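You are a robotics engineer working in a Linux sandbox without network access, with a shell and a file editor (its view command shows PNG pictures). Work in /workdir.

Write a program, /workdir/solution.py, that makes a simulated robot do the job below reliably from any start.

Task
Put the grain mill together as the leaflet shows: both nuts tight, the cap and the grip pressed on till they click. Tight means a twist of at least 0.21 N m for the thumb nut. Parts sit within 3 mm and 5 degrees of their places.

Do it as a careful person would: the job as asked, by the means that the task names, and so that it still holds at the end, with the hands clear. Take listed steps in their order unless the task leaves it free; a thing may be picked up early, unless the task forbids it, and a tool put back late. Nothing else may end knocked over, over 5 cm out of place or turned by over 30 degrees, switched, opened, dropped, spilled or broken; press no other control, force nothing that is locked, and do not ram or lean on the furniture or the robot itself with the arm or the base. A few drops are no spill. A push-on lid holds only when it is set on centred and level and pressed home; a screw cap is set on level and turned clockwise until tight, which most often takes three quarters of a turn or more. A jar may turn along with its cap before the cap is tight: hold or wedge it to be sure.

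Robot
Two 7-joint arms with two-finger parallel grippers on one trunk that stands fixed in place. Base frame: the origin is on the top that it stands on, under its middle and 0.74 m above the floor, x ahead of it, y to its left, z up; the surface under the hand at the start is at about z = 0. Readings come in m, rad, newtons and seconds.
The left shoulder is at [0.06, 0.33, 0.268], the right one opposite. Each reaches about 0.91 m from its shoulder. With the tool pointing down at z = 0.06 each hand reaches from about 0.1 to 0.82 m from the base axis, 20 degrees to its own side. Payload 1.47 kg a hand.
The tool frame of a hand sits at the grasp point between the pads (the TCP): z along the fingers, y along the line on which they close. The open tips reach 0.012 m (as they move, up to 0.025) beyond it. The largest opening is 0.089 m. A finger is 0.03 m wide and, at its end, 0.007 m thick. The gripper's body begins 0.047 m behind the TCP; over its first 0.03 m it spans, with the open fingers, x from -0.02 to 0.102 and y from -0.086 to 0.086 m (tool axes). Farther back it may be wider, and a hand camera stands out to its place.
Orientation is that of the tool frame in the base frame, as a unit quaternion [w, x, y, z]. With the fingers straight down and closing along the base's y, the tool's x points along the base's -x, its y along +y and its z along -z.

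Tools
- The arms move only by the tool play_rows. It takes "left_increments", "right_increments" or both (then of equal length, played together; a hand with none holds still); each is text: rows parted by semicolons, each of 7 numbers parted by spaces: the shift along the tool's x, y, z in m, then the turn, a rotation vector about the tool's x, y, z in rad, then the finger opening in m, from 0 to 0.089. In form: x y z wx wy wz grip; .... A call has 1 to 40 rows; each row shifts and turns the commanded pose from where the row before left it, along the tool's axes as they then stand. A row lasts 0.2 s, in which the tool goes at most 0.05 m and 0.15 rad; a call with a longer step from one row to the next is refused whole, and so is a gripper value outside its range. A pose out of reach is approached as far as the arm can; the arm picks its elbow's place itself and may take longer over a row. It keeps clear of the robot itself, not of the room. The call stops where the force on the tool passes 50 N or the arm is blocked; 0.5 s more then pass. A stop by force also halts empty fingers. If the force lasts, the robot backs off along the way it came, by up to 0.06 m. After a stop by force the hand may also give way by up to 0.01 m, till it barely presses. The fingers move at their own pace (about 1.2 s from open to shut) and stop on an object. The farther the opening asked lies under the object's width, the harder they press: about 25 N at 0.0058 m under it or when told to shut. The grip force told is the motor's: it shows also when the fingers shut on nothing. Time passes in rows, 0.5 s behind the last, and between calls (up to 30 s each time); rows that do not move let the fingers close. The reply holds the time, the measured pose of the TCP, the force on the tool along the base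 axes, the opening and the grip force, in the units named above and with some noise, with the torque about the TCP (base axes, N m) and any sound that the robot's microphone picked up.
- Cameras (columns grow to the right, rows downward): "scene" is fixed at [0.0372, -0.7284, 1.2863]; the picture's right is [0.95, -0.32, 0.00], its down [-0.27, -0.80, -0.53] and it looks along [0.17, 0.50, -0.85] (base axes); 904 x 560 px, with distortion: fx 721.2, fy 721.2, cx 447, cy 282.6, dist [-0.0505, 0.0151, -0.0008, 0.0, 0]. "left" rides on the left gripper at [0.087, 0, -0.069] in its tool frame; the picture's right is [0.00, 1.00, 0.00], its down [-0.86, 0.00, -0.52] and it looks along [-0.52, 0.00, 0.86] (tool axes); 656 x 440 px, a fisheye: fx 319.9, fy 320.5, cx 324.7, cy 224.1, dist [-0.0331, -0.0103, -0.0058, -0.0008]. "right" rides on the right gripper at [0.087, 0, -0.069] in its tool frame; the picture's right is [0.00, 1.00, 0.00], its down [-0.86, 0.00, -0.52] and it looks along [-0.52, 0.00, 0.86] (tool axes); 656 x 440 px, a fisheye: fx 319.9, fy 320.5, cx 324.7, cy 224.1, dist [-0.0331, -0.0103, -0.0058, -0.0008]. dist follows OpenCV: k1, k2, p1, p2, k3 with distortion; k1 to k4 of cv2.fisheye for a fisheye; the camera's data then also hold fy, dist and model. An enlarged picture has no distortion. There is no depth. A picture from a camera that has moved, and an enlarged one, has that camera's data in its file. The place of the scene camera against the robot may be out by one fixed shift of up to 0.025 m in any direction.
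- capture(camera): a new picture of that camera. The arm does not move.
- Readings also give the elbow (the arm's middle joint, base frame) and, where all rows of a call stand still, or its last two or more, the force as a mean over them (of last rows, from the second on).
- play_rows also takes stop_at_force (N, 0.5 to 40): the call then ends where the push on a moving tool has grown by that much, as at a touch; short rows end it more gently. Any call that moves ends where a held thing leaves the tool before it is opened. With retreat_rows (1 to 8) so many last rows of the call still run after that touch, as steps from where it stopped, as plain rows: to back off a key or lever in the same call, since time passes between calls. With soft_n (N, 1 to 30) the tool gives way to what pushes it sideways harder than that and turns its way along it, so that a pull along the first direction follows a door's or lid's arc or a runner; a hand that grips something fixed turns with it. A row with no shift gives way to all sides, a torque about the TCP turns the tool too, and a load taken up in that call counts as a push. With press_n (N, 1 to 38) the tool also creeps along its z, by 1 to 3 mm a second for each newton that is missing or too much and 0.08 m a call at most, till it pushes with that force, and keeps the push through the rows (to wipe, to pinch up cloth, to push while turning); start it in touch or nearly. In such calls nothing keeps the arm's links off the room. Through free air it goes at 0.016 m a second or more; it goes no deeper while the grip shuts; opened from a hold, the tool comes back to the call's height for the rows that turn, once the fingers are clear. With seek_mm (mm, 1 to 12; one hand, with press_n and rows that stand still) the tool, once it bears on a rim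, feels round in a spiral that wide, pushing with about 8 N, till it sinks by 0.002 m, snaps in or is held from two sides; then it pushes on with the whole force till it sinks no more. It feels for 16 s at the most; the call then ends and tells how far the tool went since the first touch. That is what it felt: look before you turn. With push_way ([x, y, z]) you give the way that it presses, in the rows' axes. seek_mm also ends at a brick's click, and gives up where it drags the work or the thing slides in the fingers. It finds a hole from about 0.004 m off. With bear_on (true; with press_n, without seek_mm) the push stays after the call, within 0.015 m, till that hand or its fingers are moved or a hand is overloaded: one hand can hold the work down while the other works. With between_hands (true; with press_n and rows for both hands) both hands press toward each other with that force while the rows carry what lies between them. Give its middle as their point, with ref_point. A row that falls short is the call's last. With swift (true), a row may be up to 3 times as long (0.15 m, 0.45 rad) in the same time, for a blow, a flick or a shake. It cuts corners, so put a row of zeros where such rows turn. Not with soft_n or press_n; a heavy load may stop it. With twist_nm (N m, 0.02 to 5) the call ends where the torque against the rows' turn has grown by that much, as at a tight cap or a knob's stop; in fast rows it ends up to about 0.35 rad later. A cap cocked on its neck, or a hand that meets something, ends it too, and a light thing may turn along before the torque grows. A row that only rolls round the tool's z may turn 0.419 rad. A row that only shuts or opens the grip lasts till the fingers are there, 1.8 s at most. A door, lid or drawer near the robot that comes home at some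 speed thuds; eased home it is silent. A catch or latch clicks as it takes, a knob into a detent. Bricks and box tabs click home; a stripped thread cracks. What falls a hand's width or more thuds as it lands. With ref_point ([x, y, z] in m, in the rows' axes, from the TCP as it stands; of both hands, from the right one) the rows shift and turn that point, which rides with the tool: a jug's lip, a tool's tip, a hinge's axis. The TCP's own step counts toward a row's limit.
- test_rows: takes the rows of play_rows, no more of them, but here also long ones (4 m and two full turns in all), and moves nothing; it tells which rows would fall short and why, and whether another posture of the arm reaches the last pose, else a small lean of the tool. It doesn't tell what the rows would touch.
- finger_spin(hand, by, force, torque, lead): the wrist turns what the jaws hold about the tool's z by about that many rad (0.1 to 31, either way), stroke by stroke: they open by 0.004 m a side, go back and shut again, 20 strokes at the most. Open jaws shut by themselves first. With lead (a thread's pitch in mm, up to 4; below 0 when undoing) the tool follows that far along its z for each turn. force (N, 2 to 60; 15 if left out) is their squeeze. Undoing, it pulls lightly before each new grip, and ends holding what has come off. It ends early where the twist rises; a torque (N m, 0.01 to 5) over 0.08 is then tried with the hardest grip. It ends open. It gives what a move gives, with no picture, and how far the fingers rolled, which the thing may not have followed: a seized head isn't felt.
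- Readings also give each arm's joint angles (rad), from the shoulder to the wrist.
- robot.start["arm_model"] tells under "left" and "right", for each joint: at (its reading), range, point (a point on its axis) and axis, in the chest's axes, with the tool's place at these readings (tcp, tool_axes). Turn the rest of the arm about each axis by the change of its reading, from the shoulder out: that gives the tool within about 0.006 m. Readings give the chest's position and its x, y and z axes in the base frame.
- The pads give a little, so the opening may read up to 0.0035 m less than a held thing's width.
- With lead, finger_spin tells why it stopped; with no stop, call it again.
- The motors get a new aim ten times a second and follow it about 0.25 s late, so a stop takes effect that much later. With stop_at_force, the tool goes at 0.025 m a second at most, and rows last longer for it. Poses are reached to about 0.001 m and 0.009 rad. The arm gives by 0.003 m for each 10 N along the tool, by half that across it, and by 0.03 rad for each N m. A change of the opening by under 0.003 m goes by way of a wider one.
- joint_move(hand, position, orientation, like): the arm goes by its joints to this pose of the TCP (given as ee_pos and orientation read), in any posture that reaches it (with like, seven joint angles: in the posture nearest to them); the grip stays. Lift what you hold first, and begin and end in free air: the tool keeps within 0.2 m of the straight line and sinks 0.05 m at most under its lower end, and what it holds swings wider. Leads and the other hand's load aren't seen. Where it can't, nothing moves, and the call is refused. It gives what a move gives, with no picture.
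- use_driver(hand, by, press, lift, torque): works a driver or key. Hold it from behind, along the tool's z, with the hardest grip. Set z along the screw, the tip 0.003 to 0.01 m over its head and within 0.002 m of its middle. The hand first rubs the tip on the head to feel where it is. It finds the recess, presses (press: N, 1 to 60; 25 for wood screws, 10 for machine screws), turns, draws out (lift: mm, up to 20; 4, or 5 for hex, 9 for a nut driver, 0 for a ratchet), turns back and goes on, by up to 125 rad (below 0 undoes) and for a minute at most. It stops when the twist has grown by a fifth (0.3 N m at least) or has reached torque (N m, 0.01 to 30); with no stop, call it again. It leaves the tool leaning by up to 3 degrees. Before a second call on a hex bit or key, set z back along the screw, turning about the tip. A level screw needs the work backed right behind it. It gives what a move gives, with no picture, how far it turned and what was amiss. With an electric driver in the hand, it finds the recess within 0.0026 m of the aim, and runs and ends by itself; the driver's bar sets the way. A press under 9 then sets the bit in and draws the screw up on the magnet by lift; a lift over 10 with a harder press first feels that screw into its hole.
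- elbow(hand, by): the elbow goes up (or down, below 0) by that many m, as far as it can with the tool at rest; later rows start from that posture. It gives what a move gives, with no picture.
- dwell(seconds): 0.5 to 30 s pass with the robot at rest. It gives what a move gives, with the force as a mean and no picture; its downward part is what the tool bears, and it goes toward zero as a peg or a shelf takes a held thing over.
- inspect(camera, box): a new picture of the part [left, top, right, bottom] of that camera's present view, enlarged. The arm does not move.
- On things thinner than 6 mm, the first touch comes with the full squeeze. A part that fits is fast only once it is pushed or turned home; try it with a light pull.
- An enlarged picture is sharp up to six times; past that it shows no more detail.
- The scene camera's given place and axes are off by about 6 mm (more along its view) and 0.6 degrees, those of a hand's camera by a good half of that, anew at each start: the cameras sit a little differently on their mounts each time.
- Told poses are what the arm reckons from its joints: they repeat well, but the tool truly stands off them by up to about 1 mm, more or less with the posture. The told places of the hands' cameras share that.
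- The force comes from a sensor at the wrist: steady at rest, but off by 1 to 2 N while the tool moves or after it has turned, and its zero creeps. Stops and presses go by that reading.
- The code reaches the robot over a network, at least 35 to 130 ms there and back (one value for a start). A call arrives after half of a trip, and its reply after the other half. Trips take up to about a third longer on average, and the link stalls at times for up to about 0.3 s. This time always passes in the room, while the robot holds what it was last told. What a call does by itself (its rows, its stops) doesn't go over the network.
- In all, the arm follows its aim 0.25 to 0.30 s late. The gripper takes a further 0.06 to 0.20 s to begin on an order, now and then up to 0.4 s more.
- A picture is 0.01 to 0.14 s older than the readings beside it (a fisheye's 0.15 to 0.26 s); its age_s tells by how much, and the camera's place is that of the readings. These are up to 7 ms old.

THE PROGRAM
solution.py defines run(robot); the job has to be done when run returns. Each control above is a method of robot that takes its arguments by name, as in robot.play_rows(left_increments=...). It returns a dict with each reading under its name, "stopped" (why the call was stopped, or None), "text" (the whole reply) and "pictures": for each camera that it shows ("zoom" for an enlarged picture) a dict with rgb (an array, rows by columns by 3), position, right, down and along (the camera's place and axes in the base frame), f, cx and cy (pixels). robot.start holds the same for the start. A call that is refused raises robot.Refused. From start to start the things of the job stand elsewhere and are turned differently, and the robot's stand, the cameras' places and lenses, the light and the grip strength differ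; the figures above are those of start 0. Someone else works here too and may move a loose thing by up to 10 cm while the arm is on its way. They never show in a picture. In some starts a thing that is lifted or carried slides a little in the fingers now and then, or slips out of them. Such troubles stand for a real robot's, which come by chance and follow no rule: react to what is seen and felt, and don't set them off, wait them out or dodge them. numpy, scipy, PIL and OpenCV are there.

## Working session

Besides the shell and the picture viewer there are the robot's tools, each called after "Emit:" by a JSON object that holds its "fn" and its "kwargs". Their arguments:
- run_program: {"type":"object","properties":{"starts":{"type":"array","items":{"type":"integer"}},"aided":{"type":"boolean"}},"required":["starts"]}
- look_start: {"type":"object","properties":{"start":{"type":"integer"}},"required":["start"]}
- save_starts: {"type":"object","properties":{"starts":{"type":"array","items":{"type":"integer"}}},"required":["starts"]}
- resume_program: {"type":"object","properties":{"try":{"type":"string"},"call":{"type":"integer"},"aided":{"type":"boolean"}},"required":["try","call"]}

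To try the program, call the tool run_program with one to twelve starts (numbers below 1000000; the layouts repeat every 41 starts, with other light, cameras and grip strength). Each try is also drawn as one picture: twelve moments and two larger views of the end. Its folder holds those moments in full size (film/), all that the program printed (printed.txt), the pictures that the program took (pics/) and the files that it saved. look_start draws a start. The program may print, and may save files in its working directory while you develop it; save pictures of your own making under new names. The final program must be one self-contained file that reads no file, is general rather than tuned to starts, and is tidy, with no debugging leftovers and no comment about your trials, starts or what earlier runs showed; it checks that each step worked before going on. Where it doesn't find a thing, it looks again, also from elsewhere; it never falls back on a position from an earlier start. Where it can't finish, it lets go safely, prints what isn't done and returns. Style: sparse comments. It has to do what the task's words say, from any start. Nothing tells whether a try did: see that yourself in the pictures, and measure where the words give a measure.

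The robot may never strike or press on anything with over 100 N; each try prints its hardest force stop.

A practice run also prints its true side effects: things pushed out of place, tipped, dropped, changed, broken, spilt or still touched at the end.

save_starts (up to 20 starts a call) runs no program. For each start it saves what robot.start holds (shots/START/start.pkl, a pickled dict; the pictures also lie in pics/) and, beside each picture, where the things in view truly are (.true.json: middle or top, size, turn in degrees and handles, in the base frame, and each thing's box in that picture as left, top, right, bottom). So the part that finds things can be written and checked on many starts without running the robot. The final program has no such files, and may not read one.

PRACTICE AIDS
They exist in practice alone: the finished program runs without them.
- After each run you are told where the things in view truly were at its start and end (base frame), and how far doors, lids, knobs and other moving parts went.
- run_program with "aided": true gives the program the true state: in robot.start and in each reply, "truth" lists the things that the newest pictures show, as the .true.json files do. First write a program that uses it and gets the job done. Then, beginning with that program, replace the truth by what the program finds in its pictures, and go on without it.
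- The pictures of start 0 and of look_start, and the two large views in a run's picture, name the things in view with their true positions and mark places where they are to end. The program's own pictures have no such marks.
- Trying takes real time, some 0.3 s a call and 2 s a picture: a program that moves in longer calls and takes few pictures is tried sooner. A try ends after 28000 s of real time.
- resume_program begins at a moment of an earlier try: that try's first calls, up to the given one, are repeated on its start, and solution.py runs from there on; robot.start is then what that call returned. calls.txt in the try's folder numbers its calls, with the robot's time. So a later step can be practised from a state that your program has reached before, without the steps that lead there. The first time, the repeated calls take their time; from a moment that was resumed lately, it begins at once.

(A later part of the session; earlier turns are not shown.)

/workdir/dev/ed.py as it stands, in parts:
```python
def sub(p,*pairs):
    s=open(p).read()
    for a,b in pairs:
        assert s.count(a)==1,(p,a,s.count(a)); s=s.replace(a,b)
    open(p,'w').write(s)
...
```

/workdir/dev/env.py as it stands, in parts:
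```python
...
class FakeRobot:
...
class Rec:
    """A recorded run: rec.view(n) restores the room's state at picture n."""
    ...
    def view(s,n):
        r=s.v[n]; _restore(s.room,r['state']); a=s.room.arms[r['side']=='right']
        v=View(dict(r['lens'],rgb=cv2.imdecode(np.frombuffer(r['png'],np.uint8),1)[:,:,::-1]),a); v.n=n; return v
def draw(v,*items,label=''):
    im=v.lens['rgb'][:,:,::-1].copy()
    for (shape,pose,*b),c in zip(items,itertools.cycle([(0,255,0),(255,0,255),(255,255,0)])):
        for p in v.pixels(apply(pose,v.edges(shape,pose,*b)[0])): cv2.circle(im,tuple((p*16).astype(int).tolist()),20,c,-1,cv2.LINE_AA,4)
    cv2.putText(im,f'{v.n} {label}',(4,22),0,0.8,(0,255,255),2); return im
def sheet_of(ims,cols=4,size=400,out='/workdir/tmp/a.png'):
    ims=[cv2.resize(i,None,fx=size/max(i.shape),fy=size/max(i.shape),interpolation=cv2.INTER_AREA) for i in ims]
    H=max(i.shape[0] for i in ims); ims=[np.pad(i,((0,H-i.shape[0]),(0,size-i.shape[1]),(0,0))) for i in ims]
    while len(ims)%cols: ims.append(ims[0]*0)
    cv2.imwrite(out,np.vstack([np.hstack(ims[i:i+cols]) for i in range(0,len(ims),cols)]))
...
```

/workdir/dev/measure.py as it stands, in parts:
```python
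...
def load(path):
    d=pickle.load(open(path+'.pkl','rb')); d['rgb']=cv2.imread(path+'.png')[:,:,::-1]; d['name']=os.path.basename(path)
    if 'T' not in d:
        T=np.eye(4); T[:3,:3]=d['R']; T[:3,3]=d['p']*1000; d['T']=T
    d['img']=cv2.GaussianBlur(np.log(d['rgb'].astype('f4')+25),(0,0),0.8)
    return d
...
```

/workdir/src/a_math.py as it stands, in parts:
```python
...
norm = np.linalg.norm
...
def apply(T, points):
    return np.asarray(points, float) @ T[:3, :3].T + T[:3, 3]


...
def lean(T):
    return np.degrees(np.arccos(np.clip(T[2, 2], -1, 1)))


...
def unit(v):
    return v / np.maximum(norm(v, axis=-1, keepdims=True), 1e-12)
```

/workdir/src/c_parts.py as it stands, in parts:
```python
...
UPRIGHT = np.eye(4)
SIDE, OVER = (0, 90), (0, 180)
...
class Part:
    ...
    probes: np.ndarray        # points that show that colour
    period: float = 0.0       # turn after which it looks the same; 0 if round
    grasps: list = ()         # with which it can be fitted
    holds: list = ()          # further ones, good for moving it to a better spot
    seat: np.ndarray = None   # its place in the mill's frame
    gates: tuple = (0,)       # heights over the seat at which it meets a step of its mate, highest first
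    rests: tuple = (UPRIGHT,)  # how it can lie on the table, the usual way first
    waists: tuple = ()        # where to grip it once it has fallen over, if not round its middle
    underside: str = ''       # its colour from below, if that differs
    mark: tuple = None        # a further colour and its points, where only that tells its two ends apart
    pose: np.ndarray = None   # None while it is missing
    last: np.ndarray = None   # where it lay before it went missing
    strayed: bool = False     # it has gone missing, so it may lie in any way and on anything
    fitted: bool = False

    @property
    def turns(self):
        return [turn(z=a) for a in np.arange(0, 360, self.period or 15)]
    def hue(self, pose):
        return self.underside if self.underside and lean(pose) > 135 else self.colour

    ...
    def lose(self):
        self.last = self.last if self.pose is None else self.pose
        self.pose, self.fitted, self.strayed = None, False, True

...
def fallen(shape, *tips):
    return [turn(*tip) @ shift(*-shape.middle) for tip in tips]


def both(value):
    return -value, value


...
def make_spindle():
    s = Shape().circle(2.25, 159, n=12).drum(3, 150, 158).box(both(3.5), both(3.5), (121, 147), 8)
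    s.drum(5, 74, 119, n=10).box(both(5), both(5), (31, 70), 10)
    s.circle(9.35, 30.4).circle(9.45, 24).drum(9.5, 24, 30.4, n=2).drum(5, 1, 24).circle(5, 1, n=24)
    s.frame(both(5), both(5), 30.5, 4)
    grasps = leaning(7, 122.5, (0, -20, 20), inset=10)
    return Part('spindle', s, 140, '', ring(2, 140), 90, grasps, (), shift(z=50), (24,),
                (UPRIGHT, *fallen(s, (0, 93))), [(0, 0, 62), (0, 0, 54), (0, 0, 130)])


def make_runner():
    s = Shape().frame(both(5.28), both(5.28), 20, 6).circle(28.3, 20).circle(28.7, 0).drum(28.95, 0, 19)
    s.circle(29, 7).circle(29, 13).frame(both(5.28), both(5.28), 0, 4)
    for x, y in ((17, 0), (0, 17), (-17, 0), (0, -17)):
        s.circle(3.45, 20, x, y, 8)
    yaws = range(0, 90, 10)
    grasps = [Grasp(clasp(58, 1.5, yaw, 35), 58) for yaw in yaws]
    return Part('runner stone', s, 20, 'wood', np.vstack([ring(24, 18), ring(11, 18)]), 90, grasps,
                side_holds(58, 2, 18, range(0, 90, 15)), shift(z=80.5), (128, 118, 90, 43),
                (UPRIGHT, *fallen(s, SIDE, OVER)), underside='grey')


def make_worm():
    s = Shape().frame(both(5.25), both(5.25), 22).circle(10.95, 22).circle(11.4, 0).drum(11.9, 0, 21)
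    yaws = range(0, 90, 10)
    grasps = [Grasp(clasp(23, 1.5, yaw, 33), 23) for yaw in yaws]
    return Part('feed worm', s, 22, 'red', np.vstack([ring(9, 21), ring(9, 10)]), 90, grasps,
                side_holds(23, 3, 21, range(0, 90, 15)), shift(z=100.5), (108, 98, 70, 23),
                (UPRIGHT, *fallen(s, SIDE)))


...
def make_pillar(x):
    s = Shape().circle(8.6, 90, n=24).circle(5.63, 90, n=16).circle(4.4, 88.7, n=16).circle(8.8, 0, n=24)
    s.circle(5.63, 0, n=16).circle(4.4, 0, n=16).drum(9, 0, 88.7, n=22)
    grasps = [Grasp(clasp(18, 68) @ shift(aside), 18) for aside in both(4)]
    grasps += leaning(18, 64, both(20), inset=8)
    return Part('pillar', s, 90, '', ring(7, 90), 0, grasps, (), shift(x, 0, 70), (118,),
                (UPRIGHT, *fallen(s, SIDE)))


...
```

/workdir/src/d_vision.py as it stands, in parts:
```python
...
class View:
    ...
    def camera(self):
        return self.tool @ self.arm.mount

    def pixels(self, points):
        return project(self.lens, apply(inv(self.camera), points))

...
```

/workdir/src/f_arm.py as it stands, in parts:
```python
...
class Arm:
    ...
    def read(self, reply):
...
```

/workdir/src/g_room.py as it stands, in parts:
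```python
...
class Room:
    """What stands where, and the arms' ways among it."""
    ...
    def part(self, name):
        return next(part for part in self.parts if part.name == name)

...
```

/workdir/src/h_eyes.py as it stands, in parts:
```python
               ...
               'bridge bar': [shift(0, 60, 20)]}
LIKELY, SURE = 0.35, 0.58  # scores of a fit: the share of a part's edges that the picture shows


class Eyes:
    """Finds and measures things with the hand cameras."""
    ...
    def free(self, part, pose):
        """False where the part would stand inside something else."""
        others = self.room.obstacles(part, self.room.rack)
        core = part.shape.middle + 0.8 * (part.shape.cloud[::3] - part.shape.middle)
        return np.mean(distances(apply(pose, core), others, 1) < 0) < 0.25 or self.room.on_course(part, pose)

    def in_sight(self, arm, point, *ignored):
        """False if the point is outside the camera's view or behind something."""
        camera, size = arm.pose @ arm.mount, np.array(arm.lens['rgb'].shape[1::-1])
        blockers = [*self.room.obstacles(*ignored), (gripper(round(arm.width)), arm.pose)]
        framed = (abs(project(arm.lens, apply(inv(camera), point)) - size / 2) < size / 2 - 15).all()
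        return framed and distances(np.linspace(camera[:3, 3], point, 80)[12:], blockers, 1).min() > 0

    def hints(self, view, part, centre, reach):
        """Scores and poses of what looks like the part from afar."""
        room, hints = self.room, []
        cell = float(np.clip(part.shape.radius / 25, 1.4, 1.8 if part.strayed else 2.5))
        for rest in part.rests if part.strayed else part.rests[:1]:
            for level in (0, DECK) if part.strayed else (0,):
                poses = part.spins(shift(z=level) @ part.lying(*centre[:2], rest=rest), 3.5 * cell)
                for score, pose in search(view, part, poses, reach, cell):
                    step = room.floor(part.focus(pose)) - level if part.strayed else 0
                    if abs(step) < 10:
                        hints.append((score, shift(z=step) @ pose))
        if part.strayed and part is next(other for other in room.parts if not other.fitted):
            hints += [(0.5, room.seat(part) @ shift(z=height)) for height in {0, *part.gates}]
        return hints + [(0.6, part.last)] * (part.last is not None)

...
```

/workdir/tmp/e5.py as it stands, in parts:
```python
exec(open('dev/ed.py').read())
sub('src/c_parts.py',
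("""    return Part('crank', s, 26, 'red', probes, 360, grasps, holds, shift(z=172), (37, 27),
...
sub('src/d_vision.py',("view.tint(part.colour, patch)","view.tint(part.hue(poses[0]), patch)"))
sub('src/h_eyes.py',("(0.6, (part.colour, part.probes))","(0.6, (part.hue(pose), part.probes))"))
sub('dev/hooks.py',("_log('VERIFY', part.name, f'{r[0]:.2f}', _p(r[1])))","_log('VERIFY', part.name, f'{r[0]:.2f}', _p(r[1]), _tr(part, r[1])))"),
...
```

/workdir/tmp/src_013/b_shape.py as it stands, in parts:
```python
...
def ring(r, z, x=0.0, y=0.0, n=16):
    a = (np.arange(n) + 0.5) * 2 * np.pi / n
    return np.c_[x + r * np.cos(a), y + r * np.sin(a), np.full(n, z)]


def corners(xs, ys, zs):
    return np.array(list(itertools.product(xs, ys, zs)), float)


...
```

View /workdir/tmp/a.png

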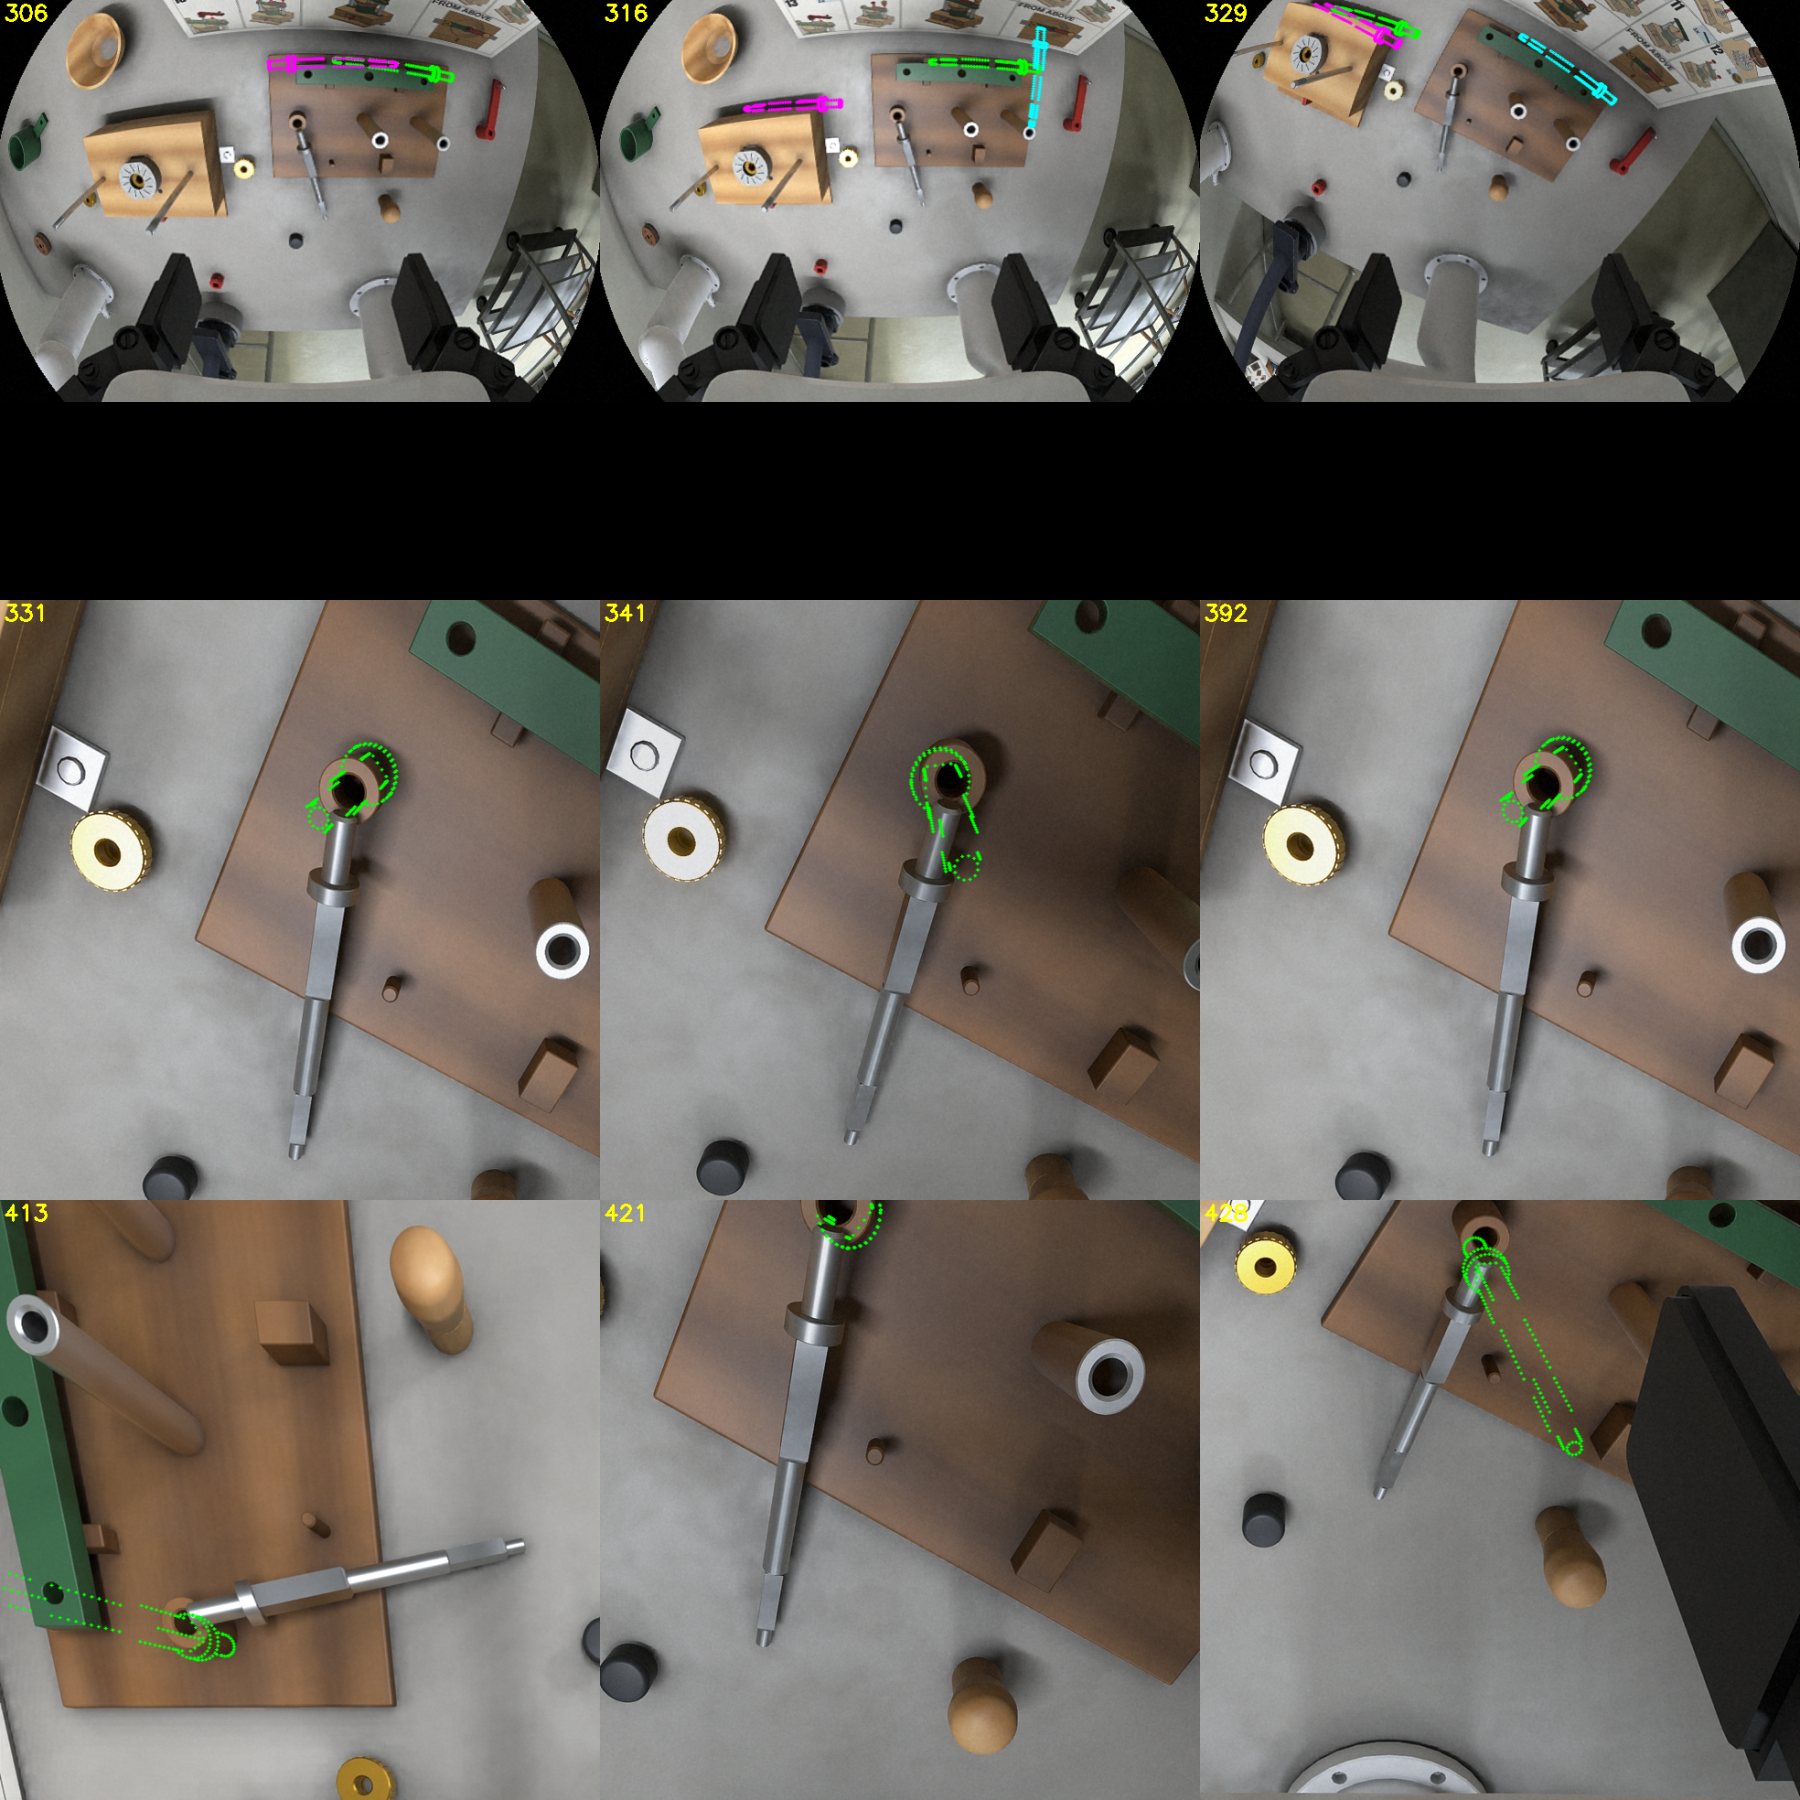

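```bash
cd /workdir && cat > tmp/mkset.py <<'EOF'
exec(open('/workdir/dev/env.py').read())
out=[]
for d in sorted(glob.glob('/workdir/runs/019_*'))+['/workdir/runs/020_start12']:
    rec=Rec(d.split('/')[-1]); seen={}
    for n,r in rec.v.items():
        if r['lens'].get('model')!='fisheye' or not r['truth']: continue
        for t in r['truth']:
            if t['name'] in('spindle','pillar') and t['tilt']>60:
                c=np.multiply(t['centre'],1000); key=(t['name'],*(c/15).round())
                v=rec.view(n); uv=v.pixels(c[None])[0]
                if seen.get(key,0)<2 and norm(c-v.camera[:3,3])<450 and rec.eyes.in_sight(v.arm,c+(0,0,10),rec.room.rack,*rec.room.parts[3:4],*rec.room.parts[8:10]):
                    seen[key]=seen.get(key,0)+1; out.append((d.split('/')[-1],n,t,r))
pickle.dump(out,open('/workdir/tmp/rods.pkl','wb')); print([(a[9:],b,c['name'][0]) for a,b,c,_ in out])
EOF
python tmp/mkset.py; cat > tmp/t23.py <<'EOF'
exec(open('/workdir/dev/env.py').read())
if len(sys.argv)>1: exec(sys.argv[1])
def case(d,n,r):
    rec=Rec.__new__(Rec); rec.v={n:r}; rb=FakeRobot(0); rb.start=pickle.load(open(f'/workdir/runs/{d}/start.pkl','rb')); rec.room=Room(rb); rec.eyes=Eyes(rec.room); return rec,rec.view(n)
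o=[];ims=[];t0=time.time()
for d,n,t,r in pickle.load(open('/workdir/tmp/rods.pkl','rb')):
    rec,v=case(d,n,r); room=rec.room; c=np.multiply(t['centre'],1000); part=room.part(t['name'])
    for p in room.parts:
        if p.name in('spindle','pillar') and p.strayed: p.lose()
    part.lose(); part.last=None
    h=sorted([h for h in rec.eyes.hints(v,part,c+(30,-20,0),190) if lean(h[1])>40 and rec.eyes.free(part,h[1])],key=lambda h:-h[0])
    ok=[i for i,(s,P) in enumerate(h) if norm(np.cross(apply(P,part.shape.middle)-c,unit(c-v.camera[:3,3])))<12 and abs(apply(P,part.shape.middle)[2]-c[2])<30]
    o.append(f"{t['name'][0]}{ok[0] if ok else '-'}({h[ok[0] if ok else 0][0] if h else 0:.2f})")
    if not ok: ims.append(draw(v,*[(part.shape,P) for s,P in h[:3]],label=d[9:]))
print(' '.join(o),time.time()-t0)
if ims: sheet_of(ims[:6],3,656)
EOF
python tmp/t23.py
```

```text
[('0', 278, 's'), ('0', 289, 's'), ('0', 351, 'p'), ('0', 375, 'p'), ('0', 414, 'p'), ('0', 840, 'p'), ('14', 326, 's'), ('14', 337, 's'), ('8', 306, 's'), ('8', 316, 's'), ('8', 1110, 'p'), ('8', 1117, 'p'), ('12', 185, 's'), ('12', 196, 's')]
s-(0.77) s-(0.73) p-(0.81) p-(0.81) p-(0.83) p-(0.86) s-(0.76) s-(0.75) s-(0.73) s-(0.76) p-(0.00) p-(0.00) s-(0.76) s-(0.74) 36.69219088554382
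```

```bash
cd /workdir && cp -r src tmp/src_before_rod && python - <<'EOF'
exec(open('dev/ed.py').read())
sub('src/c_parts.py',
("    underside: str = ''       # its colour from below, if that differs\n","    hues: tuple = None        # its colours when it stands, lies and is upside down, if they differ\n"),
("        return self.underside if self.underside and lean(pose) > 135 else self.colour","        return self.hues[round(lean(pose) / 90)] if self.hues else self.colour"),
("underside='grey'","hues=('wood', 'wood', 'grey')"),
("'', ring(2, 140), 90,","'', corners((0,), (0,), range(5, 150, 6)), 90,"),
("(0, 0, 130)])","(0, 0, 130)], ('', 'grey'))"),
("'', ring(7, 90), 0,","'', corners(both(4), both(4), range(5, 90, 10)), 0,"),
("(118,),\n                (UPRIGHT, *fallen(s, SIDE)))","(118,),\n                (UPRIGHT, *fallen(s, SIDE)), hues=('', 'grey'))"))
sub('src/h_eyes.py',("rest=rest), 3.5 * cell)","rest=rest), ARC * cell)"),("LIKELY, SURE =","ARC=3.5\nLIKELY, SURE ="))
EOF
python tmp/t23.py "ARC=3.5" & python tmp/t23.py "ARC=1.3"; wait
```

```text
s-(0.69) s-(0.69) p-(0.79) p-(0.79) p2(0.76) p-(0.77) s-(0.72) s-(0.72) s-(0.70) s-(0.73) p0(0.78) p-(0.76) s-(0.70) s-(0.68) 36.87276005744934
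s-(0.69) s-(0.69) p-(0.80) p-(0.80) p1(0.77) p-(0.77) s-(0.74) s-(0.74) s-(0.72) s-(0.74) p0(0.78) p-(0.76) s-(0.71) s1(0.67) 85.42722415924072
```

View /workdir/tmp/a.png

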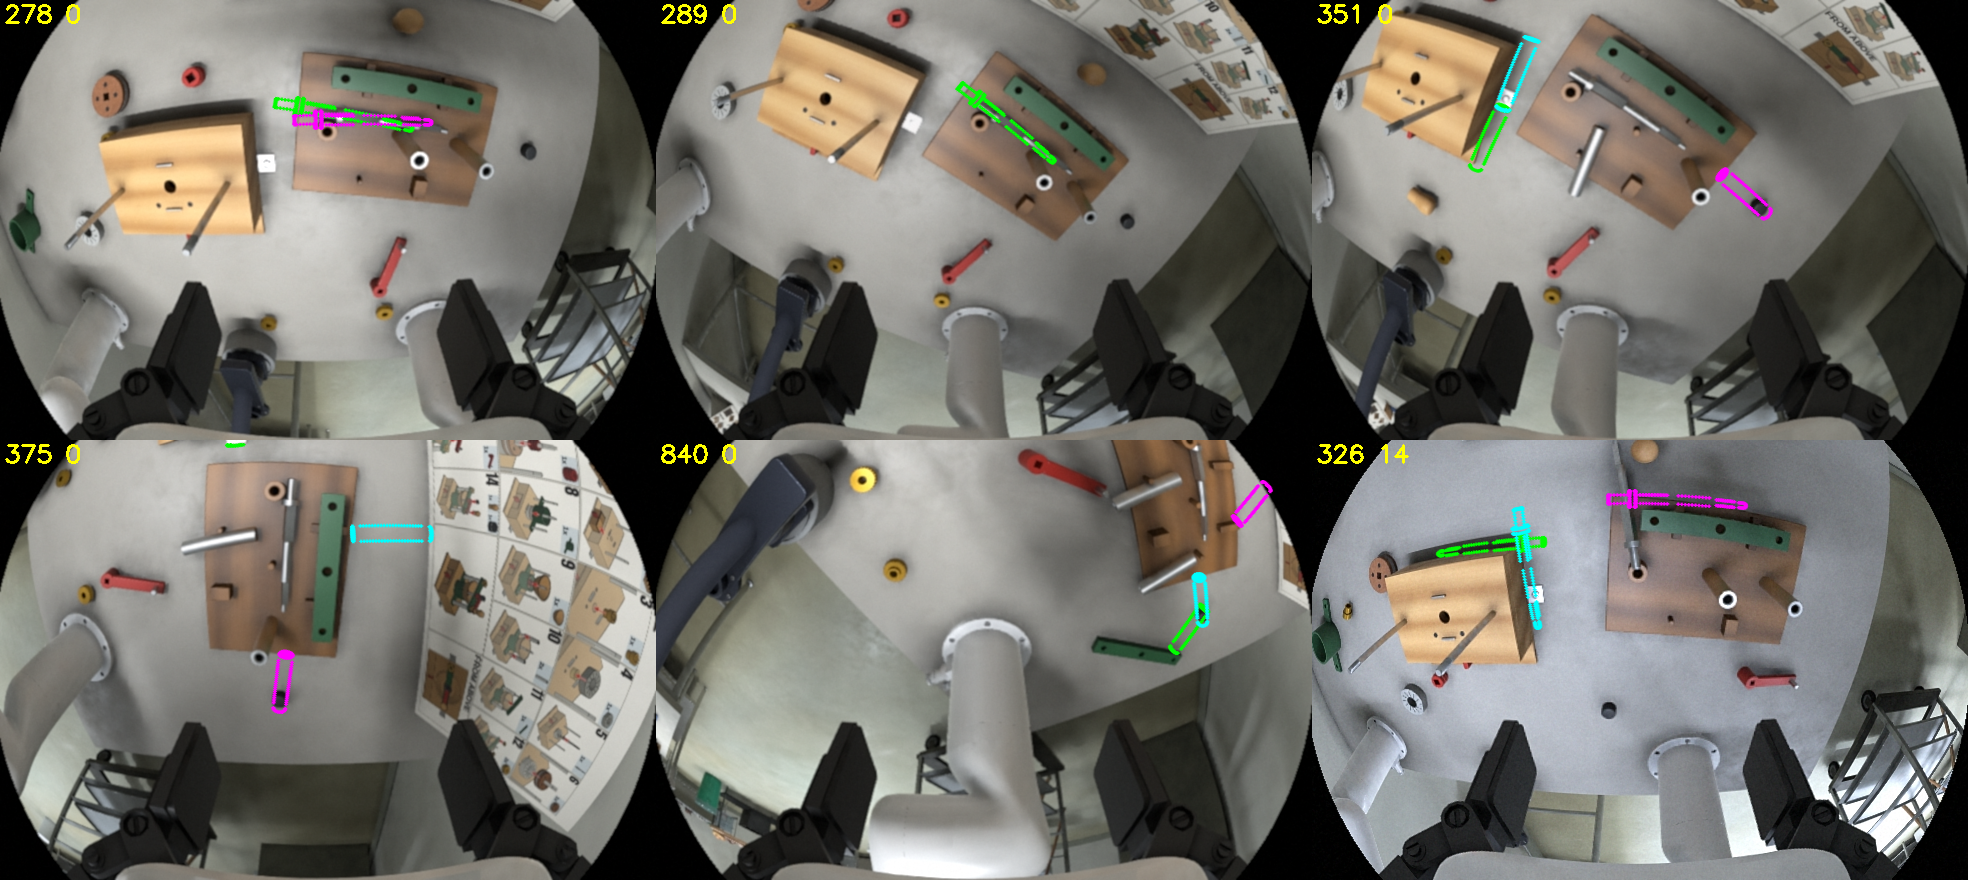

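```bash
cd /workdir && wc -l src/*.py && cat src/a_math.py src/b_shape.py
```

```text
    66 src/a_math.py
    95 src/b_shape.py
   378 src/c_parts.py
   201 src/d_vision.py
    59 src/e_kin.py
   152 src/f_arm.py
   251 src/g_room.py
   334 src/h_eyes.py
   465 src/i_job.py
  2001 total
"""Puts the grain mill together. Lengths are in mm, angles in degrees, poses are 4 x 4 matrices."""
import contextlib
import functools
import itertools
import time
from dataclasses import dataclass

import cv2
import numpy as np
from scipy.optimize import least_squares
from scipy.sparse.csgraph import dijkstra
from scipy.spatial import ConvexHull
from scipy.spatial.transform import Rotation

norm = np.linalg.norm
inv = np.linalg.inv


class Trouble(Exception):
    """A step did not work."""


def shift(x=0.0, y=0.0, z=0.0):
    T = np.eye(4)
    T[:3, 3] = x, y, z
    return T


def turn(x=0.0, y=0.0, z=0.0):
    T = np.eye(4)
    T[:3, :3] = cv2.Rodrigues(np.radians([x, y, z]))[0]
    return T


def twist(v):
    return shift(*v[:3]) @ turn(*v[3:])


def rotvec(T):
    return Rotation.from_matrix(T[:3, :3]).as_rotvec(degrees=True)


def apply(T, points):
    return np.asarray(points, float) @ T[:3, :3].T + T[:3, 3]


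def heading(T):
    return np.degrees(np.arctan2(T[1, 0], T[0, 0]))


def lean(T):
    return np.degrees(np.arccos(np.clip(T[2, 2], -1, 1)))


def spun(pose, point, yaw):
    return shift(*point) @ turn(z=yaw) @ shift(*-point) @ pose


def wrap(angle, period=360.0):
    return (angle + period / 2) % period - period / 2


def unit(v):
    return v / np.maximum(norm(v, axis=-1, keepdims=True), 1e-12)


# ---------------------------------------------------------------- shapes

def ring(r, z, x=0.0, y=0.0, n=16):
    a = (np.arange(n) + 0.5) * 2 * np.pi / n
    return np.c_[x + r * np.cos(a), y + r * np.sin(a), np.full(n, z)]


def corners(xs, ys, zs):
    return np.array(list(itertools.product(xs, ys, zs)), float)


class Shape:
    """The edges by which a thing is seen, and the convex solids that it fills."""

    def __init__(self):
        self.points, self.tangents = np.zeros((0, 3)), np.zeros((0, 3))
        self.flanks = np.zeros((0, 5))
        self.solids, self.facets, self.hull = [], [], np.zeros((0, 3))

    def edge(self, points, tangents):
        self.points = np.vstack([self.points, points])
        self.tangents = np.vstack([self.tangents, unit(np.broadcast_to(tangents, points.shape))])
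        return self

    def line(self, a, b, n=8):
        a, b = np.array(a, float), np.array(b, float)
        return self.edge(a + np.linspace(0.12, 0.88, n)[:, None] * (b - a), b - a)

    def circle(self, r, z, x=0.0, y=0.0, n=32):
        return self.edge(ring(r, z, x, y, n), np.cross([0, 0, 1], ring(1, 0, n=n)))

    def frame(self, xs, ys, z, n=8):
        for x, y in zip(xs, ys):
            self.line((x, ys[0], z), (x, ys[1], z), n).line((xs[0], y, z), (xs[1], y, z), n)
        return self

    def solid(self, points):
        convex = ConvexHull(points)
        self.solids.append(np.unique(convex.equations.round(5), axis=0))
        self.facets.extend(points[convex.simplices])
        self.hull = np.vstack([self.hull, points])
        self.low, self.high = self.hull.min(0), self.hull.max(0)
        self.middle = (self.low + self.high) / 2
        self.radius = norm(self.hull - self.middle, axis=1).max()
        return self

    def box(self, xs, ys, zs, n=0):
        for x, y in itertools.product(xs, ys):
            self.line((x, y, zs[0]), (x, y, zs[1]), n)
        return self.solid(corners(xs, ys, zs))

    def drum(self, r, z0, z1, x=0.0, y=0.0, n=6, top=None):
        top = r if top is None else top
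        rows = [(x, y, z0 + k * (z1 - z0), r + k * (top - r), (top - r) / (z1 - z0))
                for k in np.linspace(0.1, 0.9, n)]
        self.flanks = np.vstack([self.flanks, *rows])
        return self.solid(np.vstack([ring(r, z0, x, y), ring(top, z1, x, y)]))

    def outline(self, eye):
        """Edge points and tangents, with the round flanks' outlines as seen from eye."""
        x, y, z, r, slope = self.flanks.T
        far = np.hypot(eye[0] - x, eye[1] - y)
        cosine = (r + slope * (eye[2] - z)) / np.maximum(far, 1e-6)
        seen = abs(cosine) < 0.9
        points, tangents = [self.points], [self.tangents]
        for side in (1, -1):
            a = np.arctan2(eye[1] - y, eye[0] - x) + side * np.arccos(cosine.clip(-1, 1))
            points.append(np.c_[x + r * np.cos(a), y + r * np.sin(a), z])
            tangents.append(unit(np.c_[slope * np.cos(a), slope * np.sin(a), np.ones(len(a))]))
        return np.vstack(points), np.vstack(tangents), np.r_[np.ones(len(self.points), bool), seen, seen]

    def hides(self, eye, points, slack=0.25):
        hidden, rays = np.zeros(len(points), bool), eye - points - 15 * unit(eye - points)
        for planes in self.solids:
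            start = points @ planes[:, :3].T + planes[:, 3] + slack
            rate = rays @ planes[:, :3].T
            at = -start / np.where(abs(rate) < 1e-9, 1e-9, rate)
            hidden |= np.where(rate < 0, at, 0).max(1) < np.where(rate >= 0, at, 1).min(1)
        return hidden

    def distance(self, points):
        return np.min([(points @ p[:, :3].T + p[:, 3]).max(1) for p in self.solids], axis=0)

    def cloud(self):
        """Points all over the surface."""
        points = []
        for facet in self.facets:
            n = int(norm(facet - np.roll(facet, 1, 0), axis=1).max() / 4) + 1
            i, j = np.triu_indices(n + 1)
            points.append(np.c_[i, j - i, n - j] / n @ facet)
        points = np.vstack(points)
        return np.vstack([self.hull, points[np.unique((points / 6).round(), axis=0, return_index=True)[1]]])
```

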